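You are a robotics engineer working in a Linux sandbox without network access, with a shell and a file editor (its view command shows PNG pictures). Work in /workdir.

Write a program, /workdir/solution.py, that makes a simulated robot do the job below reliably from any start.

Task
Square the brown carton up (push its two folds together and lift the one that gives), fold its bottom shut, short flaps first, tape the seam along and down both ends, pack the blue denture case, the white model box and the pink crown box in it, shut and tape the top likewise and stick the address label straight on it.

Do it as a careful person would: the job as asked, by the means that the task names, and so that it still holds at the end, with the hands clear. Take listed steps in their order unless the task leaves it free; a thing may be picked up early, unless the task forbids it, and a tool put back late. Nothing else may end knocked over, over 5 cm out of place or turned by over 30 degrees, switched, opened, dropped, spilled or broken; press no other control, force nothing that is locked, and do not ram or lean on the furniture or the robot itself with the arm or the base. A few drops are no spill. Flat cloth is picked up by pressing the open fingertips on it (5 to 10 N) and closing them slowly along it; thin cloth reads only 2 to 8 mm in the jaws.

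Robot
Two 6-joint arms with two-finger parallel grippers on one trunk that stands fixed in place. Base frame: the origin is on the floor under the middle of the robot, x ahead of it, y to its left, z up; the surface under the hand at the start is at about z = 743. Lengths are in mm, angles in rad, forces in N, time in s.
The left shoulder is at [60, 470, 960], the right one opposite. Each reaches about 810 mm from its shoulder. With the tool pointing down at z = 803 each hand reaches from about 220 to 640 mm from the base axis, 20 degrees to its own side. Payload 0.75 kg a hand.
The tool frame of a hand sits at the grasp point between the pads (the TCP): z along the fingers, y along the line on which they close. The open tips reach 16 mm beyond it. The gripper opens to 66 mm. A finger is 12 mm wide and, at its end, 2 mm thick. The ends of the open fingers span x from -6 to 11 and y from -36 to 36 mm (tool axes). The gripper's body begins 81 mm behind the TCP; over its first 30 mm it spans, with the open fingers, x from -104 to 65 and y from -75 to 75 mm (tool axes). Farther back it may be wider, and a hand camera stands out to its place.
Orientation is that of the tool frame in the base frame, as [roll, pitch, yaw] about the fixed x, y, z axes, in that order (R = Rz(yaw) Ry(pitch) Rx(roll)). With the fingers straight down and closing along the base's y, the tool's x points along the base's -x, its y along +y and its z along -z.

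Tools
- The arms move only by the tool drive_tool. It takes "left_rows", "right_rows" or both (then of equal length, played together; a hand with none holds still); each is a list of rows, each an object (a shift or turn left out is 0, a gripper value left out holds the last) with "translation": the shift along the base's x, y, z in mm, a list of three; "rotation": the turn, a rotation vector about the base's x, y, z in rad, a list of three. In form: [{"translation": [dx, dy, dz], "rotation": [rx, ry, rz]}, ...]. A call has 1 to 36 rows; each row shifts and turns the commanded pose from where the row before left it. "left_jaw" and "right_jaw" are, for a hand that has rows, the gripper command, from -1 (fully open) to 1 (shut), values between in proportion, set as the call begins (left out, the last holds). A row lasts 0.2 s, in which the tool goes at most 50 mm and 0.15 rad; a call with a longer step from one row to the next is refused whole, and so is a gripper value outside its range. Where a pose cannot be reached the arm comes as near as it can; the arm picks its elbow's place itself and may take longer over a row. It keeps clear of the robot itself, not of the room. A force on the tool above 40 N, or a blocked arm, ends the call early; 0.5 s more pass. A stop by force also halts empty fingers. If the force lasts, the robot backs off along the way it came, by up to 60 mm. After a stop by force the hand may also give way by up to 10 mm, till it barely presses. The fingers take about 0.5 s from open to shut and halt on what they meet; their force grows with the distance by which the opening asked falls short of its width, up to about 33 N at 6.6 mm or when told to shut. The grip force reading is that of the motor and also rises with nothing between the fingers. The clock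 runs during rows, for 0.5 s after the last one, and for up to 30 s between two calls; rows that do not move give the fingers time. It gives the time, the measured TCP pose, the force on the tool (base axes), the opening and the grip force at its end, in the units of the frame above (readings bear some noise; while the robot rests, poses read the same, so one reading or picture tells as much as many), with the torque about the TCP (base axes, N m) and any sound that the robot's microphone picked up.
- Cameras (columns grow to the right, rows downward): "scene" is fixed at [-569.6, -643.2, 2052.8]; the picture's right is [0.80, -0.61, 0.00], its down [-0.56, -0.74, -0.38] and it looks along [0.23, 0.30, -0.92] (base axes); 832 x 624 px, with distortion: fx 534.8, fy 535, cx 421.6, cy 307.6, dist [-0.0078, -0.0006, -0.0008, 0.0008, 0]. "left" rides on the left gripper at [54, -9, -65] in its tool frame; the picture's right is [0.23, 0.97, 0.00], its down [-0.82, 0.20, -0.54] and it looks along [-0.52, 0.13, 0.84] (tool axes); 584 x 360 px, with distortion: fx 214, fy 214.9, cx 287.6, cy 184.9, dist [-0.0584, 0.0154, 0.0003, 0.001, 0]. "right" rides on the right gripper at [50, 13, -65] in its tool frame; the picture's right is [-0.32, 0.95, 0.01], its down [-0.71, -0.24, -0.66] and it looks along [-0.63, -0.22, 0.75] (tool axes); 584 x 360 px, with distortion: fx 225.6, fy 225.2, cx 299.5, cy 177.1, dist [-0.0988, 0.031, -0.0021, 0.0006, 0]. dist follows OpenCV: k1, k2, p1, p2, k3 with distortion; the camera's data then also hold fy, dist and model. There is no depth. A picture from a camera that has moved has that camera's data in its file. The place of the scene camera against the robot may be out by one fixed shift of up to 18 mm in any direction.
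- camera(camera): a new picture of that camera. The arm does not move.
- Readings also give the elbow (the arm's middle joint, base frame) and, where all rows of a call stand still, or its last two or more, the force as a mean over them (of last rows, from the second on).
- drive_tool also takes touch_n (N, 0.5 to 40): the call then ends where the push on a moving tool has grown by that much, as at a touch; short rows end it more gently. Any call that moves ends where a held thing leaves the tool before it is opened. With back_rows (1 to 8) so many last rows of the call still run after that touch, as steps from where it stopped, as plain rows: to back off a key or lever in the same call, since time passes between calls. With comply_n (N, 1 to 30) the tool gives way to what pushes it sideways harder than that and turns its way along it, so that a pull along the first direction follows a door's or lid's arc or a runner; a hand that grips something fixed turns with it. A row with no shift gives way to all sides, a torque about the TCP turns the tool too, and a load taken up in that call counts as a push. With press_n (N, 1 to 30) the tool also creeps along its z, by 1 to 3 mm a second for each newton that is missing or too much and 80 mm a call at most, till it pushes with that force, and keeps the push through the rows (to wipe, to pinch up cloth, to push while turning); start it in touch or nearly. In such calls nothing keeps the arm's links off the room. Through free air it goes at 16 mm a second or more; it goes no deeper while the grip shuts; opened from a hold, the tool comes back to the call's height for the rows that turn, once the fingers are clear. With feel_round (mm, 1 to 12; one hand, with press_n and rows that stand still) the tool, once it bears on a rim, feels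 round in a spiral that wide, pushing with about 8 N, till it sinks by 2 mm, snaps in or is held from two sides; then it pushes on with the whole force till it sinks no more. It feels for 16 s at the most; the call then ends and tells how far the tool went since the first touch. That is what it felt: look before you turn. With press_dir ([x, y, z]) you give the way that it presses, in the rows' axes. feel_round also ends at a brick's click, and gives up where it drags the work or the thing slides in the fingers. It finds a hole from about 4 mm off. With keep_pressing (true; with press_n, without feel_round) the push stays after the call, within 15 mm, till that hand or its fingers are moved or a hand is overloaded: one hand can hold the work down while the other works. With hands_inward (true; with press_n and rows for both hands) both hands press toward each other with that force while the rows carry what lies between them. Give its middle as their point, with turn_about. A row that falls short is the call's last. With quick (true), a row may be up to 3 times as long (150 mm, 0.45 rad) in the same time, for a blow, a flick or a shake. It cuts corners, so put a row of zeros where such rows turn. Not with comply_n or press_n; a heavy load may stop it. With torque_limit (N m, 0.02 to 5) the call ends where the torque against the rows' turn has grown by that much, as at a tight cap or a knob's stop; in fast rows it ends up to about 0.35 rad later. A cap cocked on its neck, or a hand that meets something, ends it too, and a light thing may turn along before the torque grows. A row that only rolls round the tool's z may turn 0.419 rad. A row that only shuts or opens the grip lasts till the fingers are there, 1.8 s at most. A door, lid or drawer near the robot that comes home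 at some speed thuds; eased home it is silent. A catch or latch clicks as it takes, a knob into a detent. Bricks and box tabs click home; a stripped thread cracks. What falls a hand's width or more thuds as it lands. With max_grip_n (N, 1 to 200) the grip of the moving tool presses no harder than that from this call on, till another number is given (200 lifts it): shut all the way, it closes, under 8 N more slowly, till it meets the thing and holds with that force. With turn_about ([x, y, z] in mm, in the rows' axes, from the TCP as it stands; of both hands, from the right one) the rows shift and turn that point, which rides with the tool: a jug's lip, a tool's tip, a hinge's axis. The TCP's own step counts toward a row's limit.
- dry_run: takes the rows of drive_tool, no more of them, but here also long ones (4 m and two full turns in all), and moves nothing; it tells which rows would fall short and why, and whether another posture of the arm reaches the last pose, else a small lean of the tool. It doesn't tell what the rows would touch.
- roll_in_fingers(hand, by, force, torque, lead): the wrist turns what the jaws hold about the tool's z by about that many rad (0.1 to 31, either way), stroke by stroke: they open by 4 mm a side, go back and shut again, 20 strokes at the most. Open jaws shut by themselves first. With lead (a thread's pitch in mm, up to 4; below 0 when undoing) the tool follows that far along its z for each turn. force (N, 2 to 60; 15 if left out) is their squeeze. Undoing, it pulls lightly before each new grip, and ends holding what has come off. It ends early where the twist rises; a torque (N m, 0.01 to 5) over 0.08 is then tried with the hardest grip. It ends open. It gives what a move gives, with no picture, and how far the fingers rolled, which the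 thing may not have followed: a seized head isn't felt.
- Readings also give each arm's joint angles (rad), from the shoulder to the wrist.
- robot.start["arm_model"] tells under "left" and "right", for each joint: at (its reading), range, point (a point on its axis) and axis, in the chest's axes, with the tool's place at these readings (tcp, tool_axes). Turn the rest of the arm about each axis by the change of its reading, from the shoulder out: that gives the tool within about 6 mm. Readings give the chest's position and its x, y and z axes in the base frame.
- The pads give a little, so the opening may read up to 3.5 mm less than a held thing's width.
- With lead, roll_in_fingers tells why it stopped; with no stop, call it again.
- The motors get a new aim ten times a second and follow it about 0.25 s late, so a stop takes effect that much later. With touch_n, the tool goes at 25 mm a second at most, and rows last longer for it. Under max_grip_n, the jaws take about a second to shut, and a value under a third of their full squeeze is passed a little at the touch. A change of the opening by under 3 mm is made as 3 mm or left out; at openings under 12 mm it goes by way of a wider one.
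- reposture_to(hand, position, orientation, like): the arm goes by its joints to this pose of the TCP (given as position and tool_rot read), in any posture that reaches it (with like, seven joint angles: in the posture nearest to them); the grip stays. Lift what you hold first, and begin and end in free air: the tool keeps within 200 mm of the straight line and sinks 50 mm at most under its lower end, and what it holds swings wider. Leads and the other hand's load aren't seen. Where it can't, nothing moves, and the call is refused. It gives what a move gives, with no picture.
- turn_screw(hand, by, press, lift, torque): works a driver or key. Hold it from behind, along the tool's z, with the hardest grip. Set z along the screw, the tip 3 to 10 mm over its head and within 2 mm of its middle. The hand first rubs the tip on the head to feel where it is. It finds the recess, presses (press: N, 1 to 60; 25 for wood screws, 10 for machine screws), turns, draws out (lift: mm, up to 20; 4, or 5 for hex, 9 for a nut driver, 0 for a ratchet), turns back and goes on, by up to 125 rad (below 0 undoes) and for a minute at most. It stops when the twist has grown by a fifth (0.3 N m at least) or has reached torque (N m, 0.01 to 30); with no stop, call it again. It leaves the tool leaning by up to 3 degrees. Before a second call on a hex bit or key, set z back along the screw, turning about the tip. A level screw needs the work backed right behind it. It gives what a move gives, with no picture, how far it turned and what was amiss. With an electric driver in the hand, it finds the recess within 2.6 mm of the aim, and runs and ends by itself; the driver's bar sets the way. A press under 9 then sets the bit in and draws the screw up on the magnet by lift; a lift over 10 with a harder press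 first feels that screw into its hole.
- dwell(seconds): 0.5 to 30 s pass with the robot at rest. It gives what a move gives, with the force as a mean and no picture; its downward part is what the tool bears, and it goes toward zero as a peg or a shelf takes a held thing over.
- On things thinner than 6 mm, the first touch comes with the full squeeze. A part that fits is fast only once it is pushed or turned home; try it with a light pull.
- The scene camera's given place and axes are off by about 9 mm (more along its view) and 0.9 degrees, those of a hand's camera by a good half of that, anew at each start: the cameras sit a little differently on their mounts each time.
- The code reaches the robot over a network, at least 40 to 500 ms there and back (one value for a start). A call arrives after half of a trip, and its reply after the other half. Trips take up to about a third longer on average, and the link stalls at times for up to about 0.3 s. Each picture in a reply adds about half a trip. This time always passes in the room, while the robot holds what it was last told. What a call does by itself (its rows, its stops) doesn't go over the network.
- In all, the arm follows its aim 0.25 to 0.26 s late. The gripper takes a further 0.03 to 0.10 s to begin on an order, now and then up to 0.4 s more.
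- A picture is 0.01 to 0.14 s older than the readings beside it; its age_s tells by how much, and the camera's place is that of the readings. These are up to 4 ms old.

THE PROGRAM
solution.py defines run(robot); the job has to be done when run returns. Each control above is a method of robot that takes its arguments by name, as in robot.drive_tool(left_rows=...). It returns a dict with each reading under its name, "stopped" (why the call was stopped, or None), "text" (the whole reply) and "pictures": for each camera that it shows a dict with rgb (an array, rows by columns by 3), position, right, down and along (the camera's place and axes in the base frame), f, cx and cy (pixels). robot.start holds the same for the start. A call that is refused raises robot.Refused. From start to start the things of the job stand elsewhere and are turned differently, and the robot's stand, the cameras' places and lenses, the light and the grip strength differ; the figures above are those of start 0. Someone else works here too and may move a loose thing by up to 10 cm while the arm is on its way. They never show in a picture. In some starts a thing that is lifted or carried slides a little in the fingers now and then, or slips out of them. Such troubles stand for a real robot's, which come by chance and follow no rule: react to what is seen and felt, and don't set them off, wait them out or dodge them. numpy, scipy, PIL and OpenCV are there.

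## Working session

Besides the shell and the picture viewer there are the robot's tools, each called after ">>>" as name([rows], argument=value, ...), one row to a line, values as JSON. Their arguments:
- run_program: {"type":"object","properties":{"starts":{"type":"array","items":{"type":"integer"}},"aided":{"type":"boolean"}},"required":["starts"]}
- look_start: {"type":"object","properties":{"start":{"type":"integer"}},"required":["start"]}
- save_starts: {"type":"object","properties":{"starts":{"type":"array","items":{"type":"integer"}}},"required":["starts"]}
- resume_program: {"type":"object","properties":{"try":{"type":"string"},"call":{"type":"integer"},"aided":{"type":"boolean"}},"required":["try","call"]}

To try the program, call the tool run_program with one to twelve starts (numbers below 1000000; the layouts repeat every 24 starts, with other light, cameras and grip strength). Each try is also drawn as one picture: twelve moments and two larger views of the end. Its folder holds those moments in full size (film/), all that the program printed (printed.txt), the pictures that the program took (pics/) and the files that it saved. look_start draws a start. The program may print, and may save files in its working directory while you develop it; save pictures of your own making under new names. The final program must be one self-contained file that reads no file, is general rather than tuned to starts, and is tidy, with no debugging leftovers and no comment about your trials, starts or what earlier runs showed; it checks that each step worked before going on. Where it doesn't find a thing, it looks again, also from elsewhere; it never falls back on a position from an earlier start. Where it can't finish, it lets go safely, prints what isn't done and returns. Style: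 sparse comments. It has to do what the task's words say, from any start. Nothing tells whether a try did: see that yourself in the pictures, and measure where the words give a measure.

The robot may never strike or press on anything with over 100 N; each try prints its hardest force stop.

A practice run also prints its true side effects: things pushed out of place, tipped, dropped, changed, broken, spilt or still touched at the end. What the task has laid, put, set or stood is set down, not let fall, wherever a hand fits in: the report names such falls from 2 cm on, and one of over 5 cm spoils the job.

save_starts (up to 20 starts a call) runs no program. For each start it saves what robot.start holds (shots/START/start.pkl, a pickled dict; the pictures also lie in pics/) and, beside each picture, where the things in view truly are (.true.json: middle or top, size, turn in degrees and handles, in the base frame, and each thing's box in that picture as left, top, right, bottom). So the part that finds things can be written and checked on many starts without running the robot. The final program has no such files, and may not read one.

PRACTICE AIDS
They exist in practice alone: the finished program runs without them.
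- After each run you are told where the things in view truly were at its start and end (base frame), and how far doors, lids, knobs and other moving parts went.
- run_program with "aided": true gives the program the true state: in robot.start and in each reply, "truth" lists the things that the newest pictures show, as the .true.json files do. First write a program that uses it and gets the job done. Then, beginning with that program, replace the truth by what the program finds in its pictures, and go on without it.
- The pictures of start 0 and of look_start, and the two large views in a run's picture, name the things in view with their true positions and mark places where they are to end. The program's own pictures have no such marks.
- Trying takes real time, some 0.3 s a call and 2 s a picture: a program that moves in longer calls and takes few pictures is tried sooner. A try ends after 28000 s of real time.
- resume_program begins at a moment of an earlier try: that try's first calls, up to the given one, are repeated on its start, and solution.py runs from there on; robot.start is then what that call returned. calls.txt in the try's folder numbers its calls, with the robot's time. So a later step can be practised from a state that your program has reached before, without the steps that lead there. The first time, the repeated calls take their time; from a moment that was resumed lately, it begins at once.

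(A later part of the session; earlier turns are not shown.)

```bash
cd /workdir && ls && ls -d */ | head -50 && wc -l src/*.py && cat sh.py && cat mk.sh go.sh ALL
```

```text
ALL
__pycache__
an1.py
an2.py
an3.py
data
dry.py
dry2.sh
dry_more.py
e1.py
ed.py
env.py
exp
final_090.py
final_094.py
final_095.py
final_096.py
fixj.py
go.sh
join.py
last.sh
lay.py
lg.sh
map1.py
mk.sh
mont.py
old
ortho.py
pics
plot.py
prep.py
prep2.py
rb.py
reach1.py
reg.py
runs
sat.py
sh.py
shots
solution.py
src
src_dev_089
src_dev_094
start0
sv.py
t1.py
t10.py
t11.py
t12.py
t13.py
t14.py
t15.py
t16.py
t17.py
t18.py
t19.py
t2.py
t20.py
t21.py
t5.py
t6.py
t7.py
t8.py
t9.py
tr.sh
upg.py
v
walls.py
wm.py
__pycache__/
data/
exp/
old/
pics/
runs/
shots/
src/
src_dev_089/
src_dev_094/
start0/
v/
   218 src/a_geom.py
   379 src/b_arm.py
    99 src/base0.py
   178 src/c_view.py
   130 src/d_fit.py
   215 src/e_things.py
   191 src/f_bench.py
   121 src/g_turn.py
   146 src/h_square.py
   117 src/i_fold.py
   309 src/j_tape.py
   228 src/k_pack.py
   103 src/l_label.py
    94 src/y_job.py
   107 src/z_dev.py
  2635 total
# sh.py cols RUN_startS pic... -> v/a.png
import sys,cv2,numpy as np
cols=int(sys.argv[1]); d=None; ims=[]
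for a in sys.argv[2:]:
    if '_start' in a: d=a; continue
    im=cv2.resize(cv2.imread(f'runs/{d}/pics/{a}.png'),(584,360)); cv2.putText(im,d[-3:]+' '+a,(4,16),0,.5,(0,255,0),1); ims.append(im)
while len(ims)%cols: ims.append(0*ims[0])
cv2.imwrite('v/a.png',np.vstack([np.hstack(ims[i:i+cols]) for i in range(0,len(ims),cols)]))
#!/bin/sh
# mk.sh [exp]: builds solution.py from src/[a-y]_*.py (final: trace lines stripped; else + dev harness and an experiment)
cd /workdir
if [ -n "$1" ]; then cat src/[a-y]_*.py src/z_dev.py exp/$1.py > solution.py
else python3 - <<'P'
import glob,re
s='\n\n\n'.join(open(f).read().strip('\n') for f in sorted(glob.glob('src/[a-y]_*.py')))+'\n'
open('solution.py','w').write(re.sub(r'(?m)^ *trace\(.*\n','',s))
P
fi
python3 -m py_compile solution.py
#!/bin/sh
# go.sh 'steps' [state] : builds a dev solution
cd /workdir; ( [ -f exp/more.py ] && cat exp/more.py; echo "def run(robot): dev(robot,'''$1''','$2')" ) > exp/r.py; ./mk.sh r
survey clear_space square stand_on_top keep_in_reach fold_flaps keep_in_reach tape lay_on_side stand_upright pack keep_in_reach fold_flaps keep_in_reach tape stick_label
```

```bash
cd /workdir && cat src/y_job.py
```

```text
# ---------------------------------------------------------------- the job

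class Job(Squaring, Folding, Taping, Packing, Labelling):
    def packing_spots(self, arm, reach):
        def cost(placed, yaw):
            gaps = [norm(placed(rim_points(104, 74)) - box.x[:3], axis=-1).min(1) for box in self.boxes]
            return (self.room_cost(placed, yaw, 5) + ((distance(arm, placed(NONE)[:, 0]) - reach) / 14) ** 2
                    + sum(beyond(-gap, -100, 20) for gap in gaps))
        return (spot for spot in self.spots(cost, YAWS[::2]) if distance(arm, spot.p) < 585)

    def work_margin(self, rim):
        return min([self.gun_room(rim) - 15] + [self.margin(ways, 'carton') for ways in self.folding_ways(rim)]
                   + [self.margin(ways, 'carton', self.gun.name) for ways in self.taping_ways(rim)])

    def clear_space(self):
        """Moves aside a box that leaves the carton no spot within easy reach of both hands."""
        margin = lambda spot: min(self.work_margin(spot.raised(HEIGHT + FLAP)), self.standing_room(spot) - 20,
                                  self.landing_room(spot, 34), self.lifting_margin(self.carton.turned(spot), spot) + 10)
        for _ in range(3):
            boxes = {box.name: self.things.pop(box.name) for box in self.boxes}
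            best, cleared = choose(self.work_spots(), margin, 18, 30)
            self.things.update(boxes)
            if choose(self.work_spots(), margin, 13, 30)[1] >= min(cleared - 5, 13):
                return
            wanted = [Block(best @ Pose(10 * EY), (LENGTH + 100, WIDTH + 20, 200))]
            box = choose(sorted(self.boxes, key=lambda b: wanted[0].distance(b.x[:3])), lambda b: self.plan_fetching(b)[0][0], 4)[0]
            taker = min(self.arms, key=lambda arm: distance(arm, box.x[:3]))
            if not self.attempt(lambda: self.move_box(box, taker, wanted, lambda spot: wanted[0].distance(spot.p) - 70)):
                self.recover(box)

    def turn(self, spots, later):
        for gap, play in zip((CLAMP, 26, 46, CLAMP), (18, 45, 70, 70)):
            if self.carton.x[4] > SKEW and self.carton.lying:
                self.square()
            self.slide_for(self.turning_spots, lambda spot: 3 * self.lifting_margin(self.carton, spot), (play, 0))
            if self.turn_over(spots(), later, gap):
                return
        raise Failed('the carton does not turn over')

    def stand_on_top(self):
        self.turn(self.work_spots, lambda spot: self.work_margin(spot.raised(HEIGHT + FLAP)) / 2)

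    def lay_on_side(self):
        self.turn(lambda: self.turning_spots(flaps=45), lambda spot: self.plan_turn(self.carton.turned(spot), spot)[1])

    def stand_upright(self):
        def fetching(blocks):
            lying, self.things['carton'] = self.things['carton'], blocks
            margins = [self.plan_fetching(box)[0][0] for box in self.boxes]
            self.things['carton'] = lying
            return vec(*margins)

        def later(spot):
            upright, margin = self.carton.turned(spot), self.standing_room(spot) - 12
            return margin if margin < 0 else min(margin, 10 + min(fetching(upright.blocks(upright.x)) - unhindered))

        unhindered = fetching([])
        self.turn(lambda: itertools.chain(itertools.islice(self.packing_spots(self.left, 565), 12),
                                          self.packing_spots(self.right, 415)), later)

    def keep_in_reach(self):
        """Slides the carton to where both hands can fold, tape and label it."""
        def margin(spot):
            rim = spot.raised(self.carton.rim.p[2] - self.floor)
            return min(self.work_margin(rim), 2 * self.plan_label(rim)[1] + 2 if self.packed else 99)
        self.slide_for(self.work_spots, margin, (6, 2, 0))

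    def finish(self):
        """Puts down what the hands still hold and takes them clear."""
        if len(self.right.load) and not self.in_hand:
            self.put_gun_away()
        for box in self.boxes:
            self.put_back(box)
        for arm in self.arms:
            self.attempt(lambda: self.station(arm))
        self.attempt(lambda: self.jaws(dict.fromkeys(self.free_arms(), OPEN)))


def run(robot):
    job = Job(robot)
    stages = [('find the things', job.survey), ('square the carton up', job.clear_space, job.square),
              ('fold the bottom shut', job.stand_on_top, job.keep_in_reach, job.fold_flaps), ('tape the bottom', job.keep_in_reach, job.tape),
              ('pack the three things', job.lay_on_side, job.stand_upright, job.pack),
              ('fold the top shut', job.keep_in_reach, job.fold_flaps), ('tape the top', job.keep_in_reach, job.tape),
              ('stick the label on', job.stick_label)]
    try:
        while stages:
            for step in stages[0][1:]:
                step()
            del stages[0]
    except (Failed, robot.Refused) as trouble:
        print(f'Stopped: {trouble}. Not done: {", ".join(stage[0] for stage in stages)}.')
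    job.finish()
```

```bash
cd /workdir && cat src/g_turn.py src/f_bench.py
```

```text
# ---------------------------------------------------------------- turning and sliding the carton

def inward(end, tilt, swing=0):
    """A tool that comes from one end of the carton and, if swung, from the robot's side."""
    return pointing(tilt, 90 + end * (90 - swing))


def clamp_pose(middle, end, grip, out=0, steeper=0):
    """Both fingertips against an end wall. They bear a load only if they meet it nearly head-on."""
    y, z, roll, tilt = grip
    return middle @ tip_at((end * (105 + out), y, z), rx(roll) @ inward(end, 90 - tilt - steeper), 3)


def clamping_way(stages, end, grip):
    return ([clamp_pose(stages[0], end, grip, 22, 16).raised(60), clamp_pose(stages[0], end, grip, 13, 4)]
            + [clamp_pose(stage, end, grip) for stage in stages]
            + [clamp_pose(stages[-1], end, grip, 15, 6), clamp_pose(stages[-1], end, grip, 32, 18).raised(90)])


def turning_grips(carton):
    place = (-44, 22) if not carton.lying else (-26, 43) if carton.lower else (-12, 44)
    return [(*place, roll, 12) for roll in ((74, 66, 82, 58, 90, 48) if carton.lying and carton.lower else (45, 60, 33))]


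CLAMP = 36
YAWS = range(-94, -60, 6)


class Turning(Bench):
    def room_cost(self, placed, yaw, border, flaps=0):
        outline = placed(rim_points(104, 74 + flaps / 2) - EY * flaps / 2)
        return (((yaw + 79) / 15) ** 2 + beyond(-self.table_room(placed(rim_points(104, 74))).min(1), -border, 8)
                + beyond(-self.elbow_room(outline, 'carton').min(1), -45, 12))

    def turning_spots(self, **room):
        return self.spots(lambda placed, yaw: self.room_cost(placed, yaw, 10, **room)
                          + beyond(distance(self.left, placed(NONE)[:, 0]), 640, 60)
                          + beyond(distance(self.right, placed(NONE)[:, 0]), 490, 35), YAWS)

    def work_spots(self):
        """Spots around the one at which the two arms have the most play for folding and taping."""
        return self.spots(lambda placed, yaw: self.room_cost(placed, yaw, 24) + ((yaw + 84) / 5) ** 2
                          + ((distance(self.left, placed(NONE)[:, 0]) - 678) / 22) ** 2
                          + ((distance(self.right, placed(NONE)[:, 0]) - 475) / 25) ** 2, range(-95, -74, 4))

    def standing_room(self, *spots):
        outlines = np.array([spot @ rim_points(104, 74) for spot in spots])
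        return min(self.elbow_room(outlines, 'carton').min(), self.table_room(outlines).min() + 25)

    def landing_room(self, spot, swing):
        """The room behind a carton that comes down aslant, with its foot swung out that far."""
        return self.elbow_room(spot @ (rim_points(104, 74) + swing * EY), 'carton').min()

    def clamping_ways(self, stages, grips):
        found = self.both(lambda e: choose((clamping_way(stages, e, grip) for grip in grips),
                                           lambda way: self.margin({self.arms[e > 0]: way}, 'carton', gap=CLAMP)))
        return {arm: way for arm, (way, _) in found.items()}, min(margin for _, margin in found.values())

    def lifting_margin(self, carton, spot):
        middle = spot.raised(carton.middle(np.zeros(5)).p[2])
        return self.clamping_ways([middle, middle.raised(55)], turning_grips(carton))[1]

    def plan_turn(self, carton, spot):
        grips = turning_grips(carton)
        near, far = HEIGHT / 2 + FLAP * (carton.flaps[NEAR] < 45), HEIGHT / 2 + FLAP * (not carton.lower)
        bulk = span((0, -74, -far - 1), (0, 74, near + 1)).corners @ rx(90 * carton.lying).T
        start = frame(carton.x) @ Pose(EX * sind(carton.x[4]) * grips[0][carton.lying])
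        stages = [start.raised(carton.middle(carton.x).p[2] - self.floor)]
        for t, lift in [(0, 12), (0, 55)] + [(t, 55) for t in np.linspace(0, 1, 7)[1:]] + [(1, 12), (1, 0)]:
            stage = start.toward(spot, t) @ Pose(R=rx(-90 * t))
            stages.append(stage.raised(lift - (bulk @ stage.R[2]).min()))
        ways, margin = self.clamping_ways(stages, grips)
        swing = carton.lying * (22 if carton.lower else 42)
        return ways, min(margin, 2 * self.standing_room(spot) - 20, self.landing_room(spot, swing))

    def plan_slide(self, spot):
        top = WIDTH if self.carton.lying else self.carton.rim.p[2] - self.floor
        start = frame(self.carton.x) @ Pose(EX * sind(self.carton.x[4]) * 50 * self.carton.lying)
        stages = [start.toward(spot, t) for t in np.linspace(0, 1, 10)] + [spot]
        ways, margin = self.clamping_ways(stages, [(0, top - 21, 0, tilt) for tilt in (12, 22, 33, 48)])
        return ways, min(margin, self.standing_room(*stages) - min(self.standing_room(start) - 5, 3))

    def clamp(self, ways, gap):
        self.reach(ways, gap)
        self.move({arm: way[1] for arm, way in ways.items()})
        self.settle(*self.arms, within=2)
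        self.move({arm: way[2] for arm, way in ways.items()}, 5)
        for first, last in ((2, 2), (3, 5), (6, 8), (9, 11), (12, 12)):
            squeeze = 6.5 * unit(ways[self.right][last].p - ways[self.left][last].p)
            self.move({arm: way[first:last + 1] for arm, way in ways.items()}, 6 if first == last else 15, hold=2 * (first == last),
                      pushes=self.both(lambda e: -e * squeeze))
        self.press(self.both(lambda e: NONE))
        self.move({arm: way[13:] for arm, way in ways.items()}, 15)

    def turn_over(self, spots, later, gap):
        """Takes the carton between both hands and gives it a quarter turn away from the robot. Tells whether it turned."""
        spot, _ = choose(spots, lambda s: m - 50 if (m := later(s)) < 0 else min(m, self.plan_turn(self.carton, s)[1]))
        trace('turn to', spot.p[:2], round(spot.yaw), round(_))
        outcomes = self.carton.turned(spot), self.carton
        self.attempt(lambda: self.clamp(self.plan_turn(self.carton, spot)[0], gap))
        self.things['carton'] += outcomes[0].blocks(outcomes[0].x)
        views = self.look(outcomes[0].middle(outcomes[0].x).p, self.arms, 370)
        self.carton, _ = choose(outcomes, lambda carton: carton.find(views, None, self.floor)[1], 0.5)
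        self.locate_carton()
        return self.carton is outcomes[0]

    def slide_for(self, spots, margin, levels):
        """Slides the carton to a better spot while its margin for the next step is too small."""
        for enough in levels:
            here = margin(frame(self.carton.x))
            if here >= enough:
                return
            spot, better = choose(spots(), lambda s: min(margin(s), 4 * self.plan_slide(s)[1]), 18)
            trace('turn to', 'slide', spot.p[:2], round(spot.yaw), round(here), round(better))
            if better < here + 3:
                return
            if self.attempt(lambda: self.clamp(self.plan_slide(spot)[0], 56)):
                self.put(self.carton, changed(self.carton.x, range(4), (*spot.p, spot.yaw)))
            self.locate_carton()


# ---------------------------------------------------------------- the bench

SURVEY = ((330, 400, 1040, 0, 0, 0), (280, 390, 1000, 30, -35, 0), (400, 330, 950, 38, -30, 0), (300, 260, 1000, 10, 0, -50),
          (290, 130, 1060, 5, -10, 0), (230, -30, 1000, 35, -35, 0), (330, 20, 1020, 20, -50, -25), (430, -110, 960, 48, -45, 0),
          (430, -30, 1110, 45, -50, -20), (420, 130, 1050, 15, -85, 0), (570, 200, 1110, 35, -55, 20), (450, 330, 1190, 25, -35, 0),
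          (440, 300, 1060, 25, -85, 30), (480, 280, 1180, 60, -50, 175), (400, 180, 1040, 50, -90, 170), (480, -40, 1000, 55, -35, 170),
          (350, 20, 1060, 45, -25, 150), (340, 260, 1050, 45, -10, 160))
AREA = (130, -720), (820, 470)
SURE = 0.4


def distance(arm, points):
    return norm((points - arm.shoulder)[..., :2], axis=-1)


def beyond(value, limit, scale):
    return (np.maximum(value - limit, 0) / scale) ** 2


def choose(options, margin, enough=8, most=60):
    """The first option with enough margin, or else the best one."""
    best = -np.inf, None
    for option in itertools.islice(options, most):
        best = max(best, (margin(option), option), key=lambda b: b[0])
        if best[0] >= enough:
            break
    return best[::-1]


def straight_edge(depth, inside):
    """The depth at which the points change most sharply from outside to inside, and how many of them do."""
    counts, edges = np.histogram(depth, np.arange(-500, 501, 5), weights=inside - 0.5)
    steps = np.convolve(counts, np.repeat((1, -1), 3), 'valid')
    return edges[steps.argmax() + 3], steps.max()


class Bench(Rig):
    """Knows where the things are and where there is room for them."""

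    def __init__(self, robot):
        super().__init__(robot)
        self.carton, self.gun, self.label = Carton(), Gun(), Label()
        self.boxes = [Box('blue denture case', (83, 57, 38), 8, 'blue', 'white', (0.625, 0.425, 0)),
                      Box('white model box', (78, 54, 46), 0, 'white', 'green', (1, 0.3, 0.35)),
                      Box('pink crown box', (45, 37, 25), 4.5, 'pink', 'white', (0.74, 0.415, 0))]
        self.floor, self.space, self.gun_home = BENCH, None, None
        self.things['table'] = [span((0, -1000, 0), (1000, 1000, BENCH + 160)), span((570, -1000, 0), (1000, 1000, BENCH + 290))]

    def both(self, way):
        """The values of way for the carton's left end (-1) and its right end (1), by arm."""
        return {self.left: way(-1), self.right: way(1)}

    def pictures(self, *arms):
        self.note(self.robot.dwell(seconds=0.5), [])
        return [View(self, arm, self.robot.camera(camera=arm.name)['pictures'][arm.name]) for arm in arms]

    def station(self, arm, x=300, y=480, z=1060, tilt=0, bearing=0, roll=0):
        self.reach({arm: [Pose((x, y * arm.side, z), pointing(tilt, bearing * arm.side, roll * arm.side))]})

    def tour(self, shift):
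        views = []
        for arm in self.arms:
            self.station(self.other(arm))
            for station in SURVEY:
                self.station(arm, *station + shift * vec(20, -40, 15, 0, 10, 15))
                views += self.pictures(arm)
        return views

    def survey(self):
        things = [self.carton, self.gun, self.label] + self.boxes
        views = [View(self, arm, self.robot.start['pictures'][arm.name]) for arm in self.arms]
        for attempt in range(2):
            views += self.tour(attempt)
            for gate in (0.2, 0.012):
                cloud = calibrate(self.arms, views, gate)
            for arm in self.arms:
                balance(arm, views)
            for thing in things:
                if self.accept(thing, *thing.find(views[-2 * len(SURVEY):], AREA, self.floor)) and thing is self.carton:
                    self.floor = thing.x[2]
            missing = [thing.name for thing in things if thing.x is None]
            if not missing:
                break
        else:
            raise Failed('not found: ' + ', '.join(missing))
        self.gun_home = self.gun.x
        self.things['feeder'] = [self.label.feeder]
        self.things['table'] = [span((0, -1000, 0), (1000, 1000, self.floor))]
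        cloud = np.column_stack([cloud, np.full(len(cloud), 20)])
        self.things['clutter'] = [cloud[(clearance(cloud[:, None], self.around()) > 0) & (cloud[:, 2] < self.floor + 290)]]
        self.map_table(views)

    def accept(self, thing, x, score):
        if score > SURE:
            self.put(thing, x)
        return score > SURE

    def put(self, thing, x):
        thing.x, self.things[thing.name] = x, thing.blocks(x)

    def map_table(self, views):
        points, bare, seen = grid(*AREA, 5, self.floor), 0, 0
        border = frame(self.carton.x) @ rim_points(195, 140)
        for view in views:
            tones, inside = view.pick(view.tone, border)
            if inside.mean() > 0.4:
                tone, inside_all = view.pick(cv2.blur(view.tone, (3, 3)), points)
                bare += inside_all & (norm((tone - np.median(tones[inside], axis=0)) / (0.4, 0.14, 0.14), axis=-1) < 1)
                seen += inside_all
        covers = [block for thing in self.boxes + [self.carton, self.gun] for block in self.things[thing.name]]
        bare, covered = bare > 0.35 * seen, np.min([block.distance(points) for block in covers], axis=0) < 12
        free = ndimage.binary_opening(ndimage.binary_closing(bare | covered, iterations=2), iterations=2)
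        yaw = max(range(-30, 31), key=lambda a: straight_edge(points[~covered] @ rz(a)[:, 0], bare[~covered])[1])
        for depth in (points @ rz(yaw)[:, 0], points @ -rz(yaw)[:, 1]):
            free &= depth > straight_edge(depth[~covered], bare[~covered])[0]
        self.space = 5 * (ndimage.distance_transform_edt(free) - ndimage.distance_transform_edt(~free))

    def elbow_room(self, points, *but):
        """How far points on the table lie from the things on it."""
        balls = np.concatenate([points + 15 * UP, np.zeros(points.shape[:-1] + (1,))], -1)
        return clearance(balls[..., None, :], self.around('table', 'clutter', *but))

    def table_room(self, points):
        column, row = np.moveaxis((points[..., :2] - AREA[0]) / 5, -1, 0)
        return ndimage.map_coordinates(self.space, [row, column], order=1, cval=-99)

    def spots(self, cost, yaws, cell=20):
        """Frames on the table, the cheapest first. The cost gets a function that places points in all frames."""
        cells = grid((240, -320), (640, 300), cell, self.floor).reshape(-1, 1, 3)
        costs = np.array([cost(lambda points: cells + np.reshape(points, (-1, 3)) @ rz(yaw).T, yaw) for yaw in yaws])
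        for k, i in zip(*np.unravel_index(np.argsort(costs, axis=None), costs.shape)):
            yield Pose(cells[i, 0], rz(yaws[k]))

    def margin(self, ways, *but, gap=None):
        return min(arm.plan(poses, self.around(*but), gap)[0] for arm, poses in ways.items())

    def look(self, target, arms, away, attempt=0, slopes=(58, 48, 38)):
        arms = [arm for arm in arms if distance(arm, target) < 850] or arms[:1]
        for arm in sorted(arms, key=lambda arm: arm.side * arm.pose.p[1]):
            others = self.obstacles(arm)
            bearing = heading(target - arm.shoulder) + arm.side * (0, 35, -30)[attempt % 3]
            options = (looking(arm, target, bearing + arm.side * b, slope, away + more)
                       for more in (0, 50, 100, 170) for b in (0, 25, -25) for slope in slopes)
            self.reach({arm: [choose(options, lambda pose: arm.plan([pose], others, OPEN)[0], 20)[0]]}, OPEN)
        return self.pictures(*arms)

    def locate(self, thing, arms=None, height=0, away=300, reach=150):
        """Looks at a thing anew, from further sides until it is found."""
        views, place = [], thing.x[:3]
        arms = arms or [min(self.free_arms(), key=lambda arm: distance(arm, place) + norm(arm.pose.p - place))]
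        for attempt in range(3):
            views += self.look(place + UP * height, arms, away + 30 * attempt, attempt)
            if len(views) > 1 and self.accept(thing, *thing.find(views, (thing.x - reach, thing.x + reach), self.floor)):
                return views
        raise Failed(f'the {thing.name} is not to be seen')

    def search(self, thing):
        """Looks for a thing near its last place and then all over the table."""
        with contextlib.suppress(Failed):
            return self.locate(thing)
        thing.tumbled = True
        self.things.pop(thing.name, None)
        views = [view for arm in self.free_arms() for y in (0, 350) for attempt in range(2)
                 for view in self.look(vec(450, y * arm.side, self.floor), [arm], 430, attempt)]
        thing.x = thing.find(views, AREA, self.floor)[0]
        return self.locate(thing)

    def confirm(self, thing, arm):
        """Makes sure from close by that a thing has not been moved."""
        outline = Outline(thing.blocks, thing.x, self.pictures(arm), step=4)
        guesses = [thing.x] + outline.sweep(thing.x, 9, range(-4, 5, 2), 1.5)
        x, share = max((outline.refine(x, (2, 2, 1, 2), (4, 3, 2, 1.5, 1)) for x in guesses), key=lambda f: f[1])
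        if not self.accept(thing, x, share - 0.13):
            raise Failed(f'the {thing.name} is not where it was')

    def attempt(self, step):
        """Tells whether the step got through, and takes the hands back if not."""
        try:
            step()
        except Failed as trouble:
            trace('trouble', trouble, [f.name for f in traceback.extract_tb(trouble.__traceback__)[1:]])
            print(f'Setback: {trouble}.')
            with contextlib.suppress(Failed):
                self.back_off()
            return False
        return True

    def locate_carton(self):
        return self.locate(self.carton, self.free_arms(), self.carton.middle(self.carton.x).p[2] - self.floor, 370, 300)
```

```bash
cd /workdir && cat src/b_arm.py
```

```text
# ---------------------------------------------------------------- arms

UPPER, FORE, HAND, KINK = 305.85, 300.0, 199.7, 0.196
Q_MIN = vec(-3.05, -1.81, 0.33, -3.05, -1.83, -3.05)
Q_MAX = vec(3.05, 1.22, 3.0, 3.05, 2.19, 3.05)
FRICTION = rad([0.2, 0.65, 0.48, 0.15, 0.12, 0.3])
STIFFNESS = vec(55, 265, 227, 100, 150, 15) * 1000
SHOULDER, OPEN = vec(60, 470, 960), 66.0
CAMERA = vec(52, 0, -65)
FINGER = vec((2, 2, 11, 5), (1, 4, 0, 8), (-1, 7, -15, 12), (-12, 11, -35, 13), (6, 11, -35, 13), (-20, 13, -55, 14),
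             (8, 13, -55, 14))
PALM = vec(*[(-7, y, -86, 21) for y in range(-56, 57, 28)], (0, 0, -115, 26), (0, 0, -148, 42), (0, 0, -200, 33),
           (52, 0, -78, 18), (-88, 0, -113, 28), (-50, 0, -118, 14))
NO_LOAD = np.zeros((0, 4))
STAND = span((-200, -600, 0), (187, 600, 845))


class Arm:
    """One arm. Poses and joints are true ones: the readings plus the calibrated joint offsets."""

    def __init__(self, name, reading):
        self.name = name
        self.side = 1 if name == 'left' else -1
        self.shoulder = SHOULDER * (1, self.side, 1)
        self.signs = vec(-self.side, 1, 1, -self.side, 1, -self.side)
        self.offset, self.seat, self.eye = np.zeros(6), NONE, Pose()
        self.gap = OPEN
        self.unload()
        self.read(reading)
        self.sight = reading['pictures'][name]['along'] @ self.raw.R
        self.restart()

    def unload(self):
        self.load, self.weight, self.least_width = NO_LOAD, 0, -1

    def adjust(self, offset, seat, eye):
        shift = seat - self.seat
        self.shoulder, self.raw, self.aim = self.shoulder + shift, self.raw.shifted(shift), self.aim.shifted(shift)
        self.goal_q = self.goal_q + offset - self.offset
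        self.offset, self.seat, self.eye = offset, seat, eye

    def chain(self, q):
        a = deg(q)
        base = rz(a[0])
        elbow = self.shoulder + base @ vec(np.sin(q[1] + KINK), 0, np.cos(q[1] + KINK)) * UPPER
        fore = base @ ry(a[1] + a[2]) @ rz(a[3])
        wrist = elbow + fore[:, 2] * FORE
        R = fore @ ry(a[4]) @ rz(a[5])
        points = np.array([self.shoulder, self.shoulder, elbow, wrist, wrist, wrist])
        hinges = np.array([UP, base[:, 1], base[:, 1], fore[:, 2], fore[:, 1], R[:, 2]])
        return Pose(wrist + R[:, 2] * HAND, R), points, hinges

    def fk(self, q):
        return self.chain(q)[0]

    def ik(self, pose, near=None):
        w = pose.p - pose.R[:, 2] * HAND - self.shoulder
        c = (w @ w - UPPER ** 2 - FORE ** 2) / (2 * UPPER * FORE)
        bend = np.arccos(min(max(c, -1), 1)) - max(c - 1, 0)
        lean = np.arctan2(np.hypot(w[0], w[1]), w[2]) - np.arctan2(FORE * np.sin(bend), UPPER + FORE * np.cos(bend))
        waist = np.arctan2(w[1], w[0])
        M = (rz(deg(waist)) @ ry(deg(lean + bend))).T @ pose.R
        both = [vec(waist, lean - KINK, bend + KINK, np.arctan2(s * M[1, 2], s * M[0, 2]),
                    s * np.arccos(min(max(M[2, 2], -1), 1)), np.arctan2(s * M[2, 1], -s * M[2, 0])) for s in (1, -1)]
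        if near is None:
            return both
        return min((near + wrap(q - near) for q in both), key=lambda q: norm(q - near))

    def room(self, q):
        """The least distance of a joint from its limit, of the arm from full stretch, or of the hand from the forearm."""
        folded = max(1.85 - abs(q[4]), np.cos(q[5]) * np.sign(q[4]) + 0.5)
        stretched = 0.76 * (q[2] - KINK) * abs(q[2] - KINK) - 0.05
        return min(np.delete(q - self.offset - Q_MIN, 2).min(), (Q_MAX - q + self.offset).min(), stretched, folded)

    def balls(self, q, gap=None):
        pose, points, _ = self.chain(q)
        finger = FINGER + vec(0, (max(self.gap, self.width) if gap is None else gap) / 2, 0, 0)
        upper = points[1] + np.arange(4)[:, None] / 4 * (points[2] - points[1])
        fore = points[2] + np.arange(8)[:, None] / 7 * (points[3] - points[2])
        return np.vstack([carried(pose, np.vstack([finger, finger * vec(1, -1, 1, 1), PALM, self.load])),
                          np.column_stack([np.vstack([upper, fore]), np.full(12, 33)])])

    def gaps(self, postures, things, gap=None):
        """The clearance from the things, and from the stand as the robot's own guard reckons it."""
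        commanded = np.array([self.balls(q - self.offset, gap)[:2 * len(FINGER) + len(PALM)] for q in postures])
        return np.minimum(clearance([self.balls(q, gap) for q in postures], things),
                          clearance(commanded - (*self.seat, 0), [STAND]) + 3)

    def plan(self, poses, things=(), gap=None):
        """The better way through the poses: its margin (mm) to things, limits and wrist flips, and its postures."""
        poses = filled(poses)
        allowed = [2.5 * a.angle_to(b) + norm(b.p - a.p) / 150 for a, b in zip(poses, poses[1:])]
        found = []
        for q in self.ik(poses[0]):
            track = [q]
            for pose in poses[1:]:
                track.append(self.ik(pose, track[-1]))
            flip = (abs(np.diff(track, axis=0))[:, 3] - allowed).max(initial=0)
            bent = min(p[4] * np.sign(q[4]) for p in track) if allowed else 1
            margin = min(100 * min(map(self.room, track)), 40 - 60 * flip, 150 * bent - 10)
            found.append((min(margin, 25) - norm(q - self.goal_q), margin, track))
        _, margin, track = max(found, key=lambda f: f[0])
        if margin <= 0:
            return margin - 100, track
        if things:
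            margin = min(margin, self.gaps(track, things, gap).min())
        return margin, track

    def sag(self, q):
        pose, points, hinges = self.chain(q)
        hand = pose.R[:, 2] - 0.12 * pose.R[:, 0]
        fore = hand + hinges[3]
        levers = np.array([hand, fore + 2.4 * unit(points[2] - points[1]), fore, hand, hand, hand])
        return rad(vec(0, 0.42, 0.42, 0.47, 0.2, 0.6)) * (np.cross(UP, levers) * hinges).sum(1)

    def give(self, q, force):
        pose, points, hinges = self.chain(q)
        return np.cross(hinges, pose.p - points) @ force / STIFFNESS

    def spring(self, q, force):
        return self.fk(q + self.give(q, force)).p - self.fk(q).p

    def read(self, reading):
        get = lambda key: np.array(reading[f'{self.name}_{key}'], float)
        self.raw = Pose(get('position') + self.seat, Rotation.from_euler('xyz', get('tool_rot')).as_matrix())
        self.raw_q = np.delete(get('joint angles'), 2) * self.signs
        self.force, self.width = get('wrist_force'), float(get('grip_width'))

    @property
    def q(self):
        return self.raw_q + self.offset

    @property
    def pose(self):
        return self.fk(self.q) @ self.fk(self.raw_q).inv() @ self.raw

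    @property
    def goal(self):
        return self.fk(self.goal_q)

    @property
    def lag(self):
        return self.goal.p - self.pose.p

    def restart(self):
        """Takes the arm's place as its goal. While it is adrift, the robot's commanded pose is only a guess."""
        self.aim, self.goal_q, self.adrift = self.fk(self.raw_q - self.sag(self.q)), self.q, True
        self.way, self.trim, self.push = np.zeros(6), np.zeros(6), NONE

    def want(self, q, push):
        """The command that brings the joints to q, with allowance for sag, friction and the wanted push."""
        step = q - self.goal_q
        self.way = np.clip(self.way + (step + self.give(q, push - self.push)) / rad(0.15), -1, 1)
        self.trim *= np.exp(-norm(step[:3]) / 0.6)
        self.goal_q, self.push = q, push
        extra = self.way * FRICTION + self.trim + self.give(q, push + UP * self.weight) - self.sag(q)
        return np.clip(q - self.offset + extra, Q_MIN - 0.02, Q_MAX + 0.02)

    def row(self, q, push):
        aim = self.fk(self.want(q, push))
        shift, spin = aim.p - self.aim.p, turn_of(aim.R @ self.aim.R.T)
        part = min(1, 49.5 / max(norm(shift), 1e-9), 0.148 / max(norm(spin), 1e-9))
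        self.aim = self.aim.toward(aim, part)
        return {'translation': (shift * part).tolist(), 'rotation': (spin * part).tolist()}

    def correct(self):
        miss = self.goal_q - self.q
        far = abs(miss) > rad(vec(0.07, 0.07, 0.1, 0.15, 0.15, 0.4))
        way = np.where(far, np.sign(miss), self.way)
        self.trim += np.where(far, np.clip(miss, -0.05, 0.05), 0) - 0.15 * (way - self.way) * FRICTION
        self.way = way


def between(a, b, fine=1.0):
    """Postures from a (left out) to b, a row apart."""
    d = abs(b - a)
    rows = int(fine * max(d @ vec(600, 600, 450, 150, 200, 0) / 55, d.sum() / 0.2, d.max() / 0.12)) + 1
    return list(np.linspace(a, b, rows + 1)[1:])


class Rig:
    """Moves the two arms and keeps them clear of the known things."""

    def __init__(self, robot):
        self.robot = robot
        self.left, self.right = self.arms = [Arm(name, robot.start) for name in ('left', 'right')]
        self.stopped, self.heard = None, ''
        self.things = {'stand': [STAND]}

    def other(self, arm):
        return self.right if arm is self.left else self.left

    def free_arms(self):
        return [arm for arm in self.arms if not len(arm.load)]

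    def around(self, *but):
        return [thing for name, things in self.things.items() if name not in but for thing in things]

    def obstacles(self, arm):
        other = self.other(arm)
        return self.around() + [other.balls(other.q) * (1, 1, 1, 1.6)]

    def play(self, tracks, pushes=None, gaps=None, hold=0, **options):
        """Runs the arms along lists of postures. Tells whether they got through."""
        pushes, gaps = pushes or {}, gaps or {}
        arms = [a for a in self.arms if a in tracks or a in gaps or a in pushes]
        rows = max([len(t) for t in tracks.values()] + [1]) + hold
        for arm, gap in gaps.items():
            arm.gap = gap
            options[arm.name + '_jaw'] = float(np.clip(1 - 2 * gap / OPEN, -1, 1))
        before = {a: a.push for a in arms}
        for first in range(0, rows, 36):
            for arm in arms:
                track = tracks.get(arm) or [arm.goal_q]
                change = pushes.get(arm, before[arm]) - before[arm]
                options[arm.name + '_rows'] = [
                    arm.row(track[min(i, len(track) - 1)], before[arm] + change * min(1, (i + 1) / min(3, rows)))
                    for i in range(first, min(first + 36, rows))]
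            if not self.note(self.robot.drive_tool(**options), arms):
                return False
        return True

    def note(self, reply, moved):
        short = [arm for arm in moved if f'{arm.name} hand out of reach' in reply['text']]
        self.stopped = reply['stopped'] or ('out of reach' if short else None)
        self.heard += ''.join(line for line in reply['text'].splitlines() if line.startswith('heard'))
        for arm in self.arms:
            arm.read(reply)
        for arm in self.arms if reply['stopped'] else short:
            arm.restart()
        for arm in self.arms:
            if arm.width < arm.least_width:
                arm.unload()
                raise Failed(f'a thing has slipped out of the {arm.name} hand')
        return not self.stopped

    def move(self, ways, step=35, spin=0.11, tries=3, **options):
        """Takes each arm along straight lines through its poses, in step with the other."""
        ways = {a: [a.goal] + (w if isinstance(w, list) else [w]) for a, w in ways.items()}
        tracks = {a: [] for a in ways}
        for leg in range(1, max(map(len, ways.values()), default=0)):
            ends = {a: w[leg - 1:leg + 1] for a, w in ways.items() if leg < len(w)}
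            rows = max(a.steps_to(b, step, spin) for a, b in ends.values())
            for (arm, (a, b)), i in itertools.product(ends.items(), range(rows)):
                last = (tracks[arm] or [arm.goal_q])[-1]
                q = arm.ik(a.toward(b, (i + 1) / rows), last)
                if arm.room(q) < min(-0.04, arm.room(last)):
                    raise Failed(f'the {arm.name} arm does not reach {b.p.round()}')
                tracks[arm].append(q)
        if self.play(tracks, **options):
            return
        if 'left the tool' not in self.stopped or not tries:
            raise Failed(self.stopped)
        self.move({arm: way[-1] for arm, way in ways.items()}, step, spin, tries - 1, **options)

    def route(self, arm, goal):
        """A chain of postures to the goal that stays clear of the things and of the other arm."""
        things = self.obstacles(arm)
        ends = [arm.goal_q, goal]
        at_ends = arm.gaps(ends, things)

        def free(qs):
            need = np.minimum((at_ends - 3 + 40 * cdist(qs, ends)).min(1), 18)
            return (arm.gaps(qs, things) > need).all() and min(map(arm.room, qs)) > -0.1

        if free(between(*ends, 2)):
            return ends
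        random = np.random.default_rng(0)
        nodes = [arm.ik(arm.fk(q).ahead(-back).raised(up), q)
                 for q in ends for back, up in ((0, 70), (0, 160), (70, 0), (70, 90))]
        nodes += [q - vec(0, up, 0, 0, 0, 0) for q in ends + [sum(ends) / 2] for up in (0.15, 0.4)]
        for spread in (0, 0.25, 0.6):
            nodes += [q + spread * (random.normal(size=6) - vec(0, 1, 0, 0, 0, 0)) for q in np.linspace(*ends, 25) if spread]
            usable = ends + [q for q in nodes if free([q])]
            cost, sound = cdist(usable, usable, w=vec(4, 4, 3, 1, 1, 0.5)) + 0.2, set()
            while (before := shortest_path(cost, indices=0, return_predecessors=True)[1])[1] >= 0:
                chain = [1]
                while chain[0]:
                    chain.insert(0, before[chain[0]])
                for i, j in zip(chain, chain[1:]):
                    if (i, j) not in sound and not free(between(usable[i], usable[j], 2)):
                        cost[i, j] = cost[j, i] = np.inf
                        break
                    sound.add((i, j))
                else:
                    return [usable[i] for i in chain]
        raise Failed(f'no free way for the {arm.name} arm')

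    def hop(self, arm, q, splits=3):
        """Takes the arm to a posture by its joints, which also works with a straight wrist or elbow."""
        start = arm.goal_q
        want = arm.want(q, NONE)
        aim = arm.fk(want)
        try:
            reply = self.robot.reposture_to(hand=arm.name, position=aim.p.tolist(),
                                            orientation=Rotation.from_matrix(aim.R).as_euler('xyz').tolist(),
                                            like=np.insert(want * arm.signs, 2, 0).tolist())
        except self.robot.Refused:
            arm.goal_q = start
            if not splits:
                return self.play({arm: between(start, q)})
            return self.hop(arm, (start + q) / 2, splits - 1) and self.hop(arm, q, splits - 1)
        arm.aim, arm.adrift = aim, False
        return self.note(reply, [arm])

    def go(self, arm, goal, gap=None):
        """Takes an arm through free air to a posture."""
        gaps = {} if gap in (None, arm.gap) else {arm: gap}
        arm.gap = gaps.get(arm, arm.gap)
        for _ in range(3):
            chain = self.route(arm, goal)
            track = chain[:1] + [q for a, b in zip(chain, chain[1:]) for q in between(a, b)]
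            for straight, group in itertools.groupby(zip(track, track[1:]), lambda s: any(abs(q[4]) < 0.2 or q[2] < 0.28 for q in s)):
                part = [b for _, b in group]
                if straight:
                    stops = [q for q in part[:-1] if any(np.allclose(q, c) for c in chain)] + part[-1:]
                    through = (not gaps or self.jaws(gaps)) and all(self.hop(arm, q) for q in stops)
                else:
                    through = self.play({arm: part}, pushes={arm: NONE}, gaps=gaps, hold=3 * (bool(gaps) and len(part) < 4))
                gaps = {}
                if not through:
                    break
            if not self.stopped and (arm.adrift or norm(arm.lag) > 15):
                self.hop(arm, goal, 0)
            if norm(arm.pose.p - arm.fk(goal).p) < 25 and abs(arm.q - goal).max() < 0.8 and not self.stopped:
                return
        raise Failed(f'the {arm.name} arm was held up on its way')

    def reach(self, ways, gap=None):
        """Takes each arm to the first of its poses, in a posture that suits the others."""
        plans = {arm: arm.plan(poses) for arm, poses in ways.items()}
        for arm, (_, track) in plans.items():
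            if min(map(arm.room, track)) < -0.03:
                raise Failed(f'the work is out of reach of the {arm.name} arm')
        for arm, (_, track) in plans.items():
            self.go(arm, track[0], gap)

    def lift(self, height, *arms):
        """Raises the hands, and draws them back where they would get out of reach."""
        ways = {}
        for arm in arms or self.arms:
            options = [arm.goal.shifted(height * (UP + k * unit(arm.shoulder - arm.goal.p) * (1, 1, 0))) for k in (0, 0.3, 0.6)]
            options = [arm.ik(pose, arm.goal_q) for pose in options] + [arm.goal_q - vec(0, height / 400, 0, 0, 0, 0)]
            ways[arm] = arm.fk(max(options, key=lambda q: min(arm.room(q), q[4] * np.sign(arm.goal_q[4]) - 0.12, 0.03)))
        self.move(ways, 20, pushes=dict.fromkeys(ways, NONE))

    def back_off(self):
        """Stops pushing, parts empty fingers and raises the hands from wherever they have got to."""
        for arm in self.arms:
            arm.goal_q, arm.trim = arm.q, np.zeros(6)
        for arm in self.free_arms():
            arm.unload()
        self.play({}, pushes=dict.fromkeys(self.arms, NONE), hold=3, gaps={arm: max(arm.gap, 40) for arm in self.free_arms()})
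        self.lift(110)

    def settle(self, *arms, within=1.2, tries=3):
        for _ in range(tries):
            off = [a for a in arms if norm(a.lag) > within or a.pose.angle_to(a.goal) > 0.01 * within]
            if not off:
                break
            for arm in off:
                arm.correct()
            self.play({a: [a.goal_q] for a in off})

    def jaws(self, gaps, hold=3, **options):
        return self.play({}, gaps=gaps, hold=hold, **options)

    def press(self, pushes, hold=2):
        return self.play({}, pushes=pushes, hold=hold)

    def bear_down(self, most, *arms):
        """Presses harder until the hands are down at their goals."""
        for _ in range(3):
            high = [arm for arm in arms or self.arms if arm.lag[2] < -1 and arm.push[2] > -most]
            if high and not self.stopped:
                self.press({arm: vec(*arm.push[:2], max(arm.push[2] + arm.lag[2] / arm.spring(arm.goal_q, UP)[2], -most))
                            for arm in high}, 1)
```

```bash
cd /workdir && for s in 224 226 229; do echo == $s; cat runs/096_start$s/printed.txt; ls runs/096_start$s; tail -3 runs/096_start$s/calls.txt; ls runs/096_start$s/pics/*.png | tail -30 | xargs -n1 basename | tr '\n' ' '; done
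```

```text
== 224
Setback: the work is out of reach of the right arm.
Setback: the work is out of reach of the right arm.
Setback: the work is out of reach of the right arm.
Setback: the work is out of reach of the right arm.
Stopped: the carton does not turn over. Not done: pack the three things, fold the top shut, tape the top, stick the label on.
calls.txt
film
film.png
pics
printed.txt
solution.py
458 946.4 s drive_tool
459 950.2 s drive_tool
460 951.8 s drive_tool
382_left.png 385_left.png 389_left.png 392_left.png 418_left.png 421_left.png 427_left.png 430_left.png 445_right.png 448_right.png 452_left.png 453_right.png 456_left.png 460_right.png 466_left.png 467_right.png 471_left.png 472_right.png 478_left.png 479_right.png 484_left.png 485_right.png 491_left.png 492_right.png 496_left.png 497_right.png 503_left.png 504_right.png 508_left.png 510_right.png == 226
Setback: a thing has slipped out of the right hand.
Stopped: the carton is not to be seen. Not done: tape the bottom, pack the three things, fold the top shut, tape the top, stick the label on.
calls.txt
film
film.png
pics
printed.txt
solution.py
330 647.7 s drive_tool
331 651.5 s drive_tool
332 653.0 s drive_tool
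142_right.png 145_right.png 150_left.png 151_right.png 164_left.png 165_right.png 179_left.png 180_right.png 215_left.png 216_right.png 242_left.png 243_right.png 248_left.png 249_right.png 267_left.png 268_right.png 307_left.png 308_right.png 327_left.png 328_right.png 332_right.png 335_right.png 352_right.png 355_right.png 361_left.png 362_right.png 366_left.png 367_right.png 371_left.png 372_right.png == 229
Setback: a thing has slipped out of the left hand.
Setback: the white model box is out of reach.
Setback: the white model box is out of reach.
Setback: the white model box is out of reach.
Setback: the white model box is out of reach.
Setback: the white model box is out of reach.
Setback: the white model box is out of reach.
Setback: the white model box is out of reach.
Setback: the white model box is out of reach.
Setback: the white model box is out of reach.
Setback: the white model box is out of reach.
Stopped: the boxes do not get into the carton. Not done: pack the three things, fold the top shut, tape the top, stick the label on.
calls.txt
film
film.png
pics
printed.txt
solution.py
762 1443.3 s drive_tool
763 1446.2 s drive_tool
764 1447.7 s drive_tool
724_left.png 727_left.png 734_left.png 735_right.png 738_left.png 741_left.png 747_left.png 748_right.png 751_left.png 754_left.png 760_left.png 761_right.png 764_left.png 767_left.png 773_left.png 774_right.png 778_left.png 781_left.png 787_left.png 788_right.png 791_left.png 794_left.png 800_left.png 801_right.png 804_left.png 807_left.png 813_left.png 814_right.png 817_left.png 821_left.png 
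```

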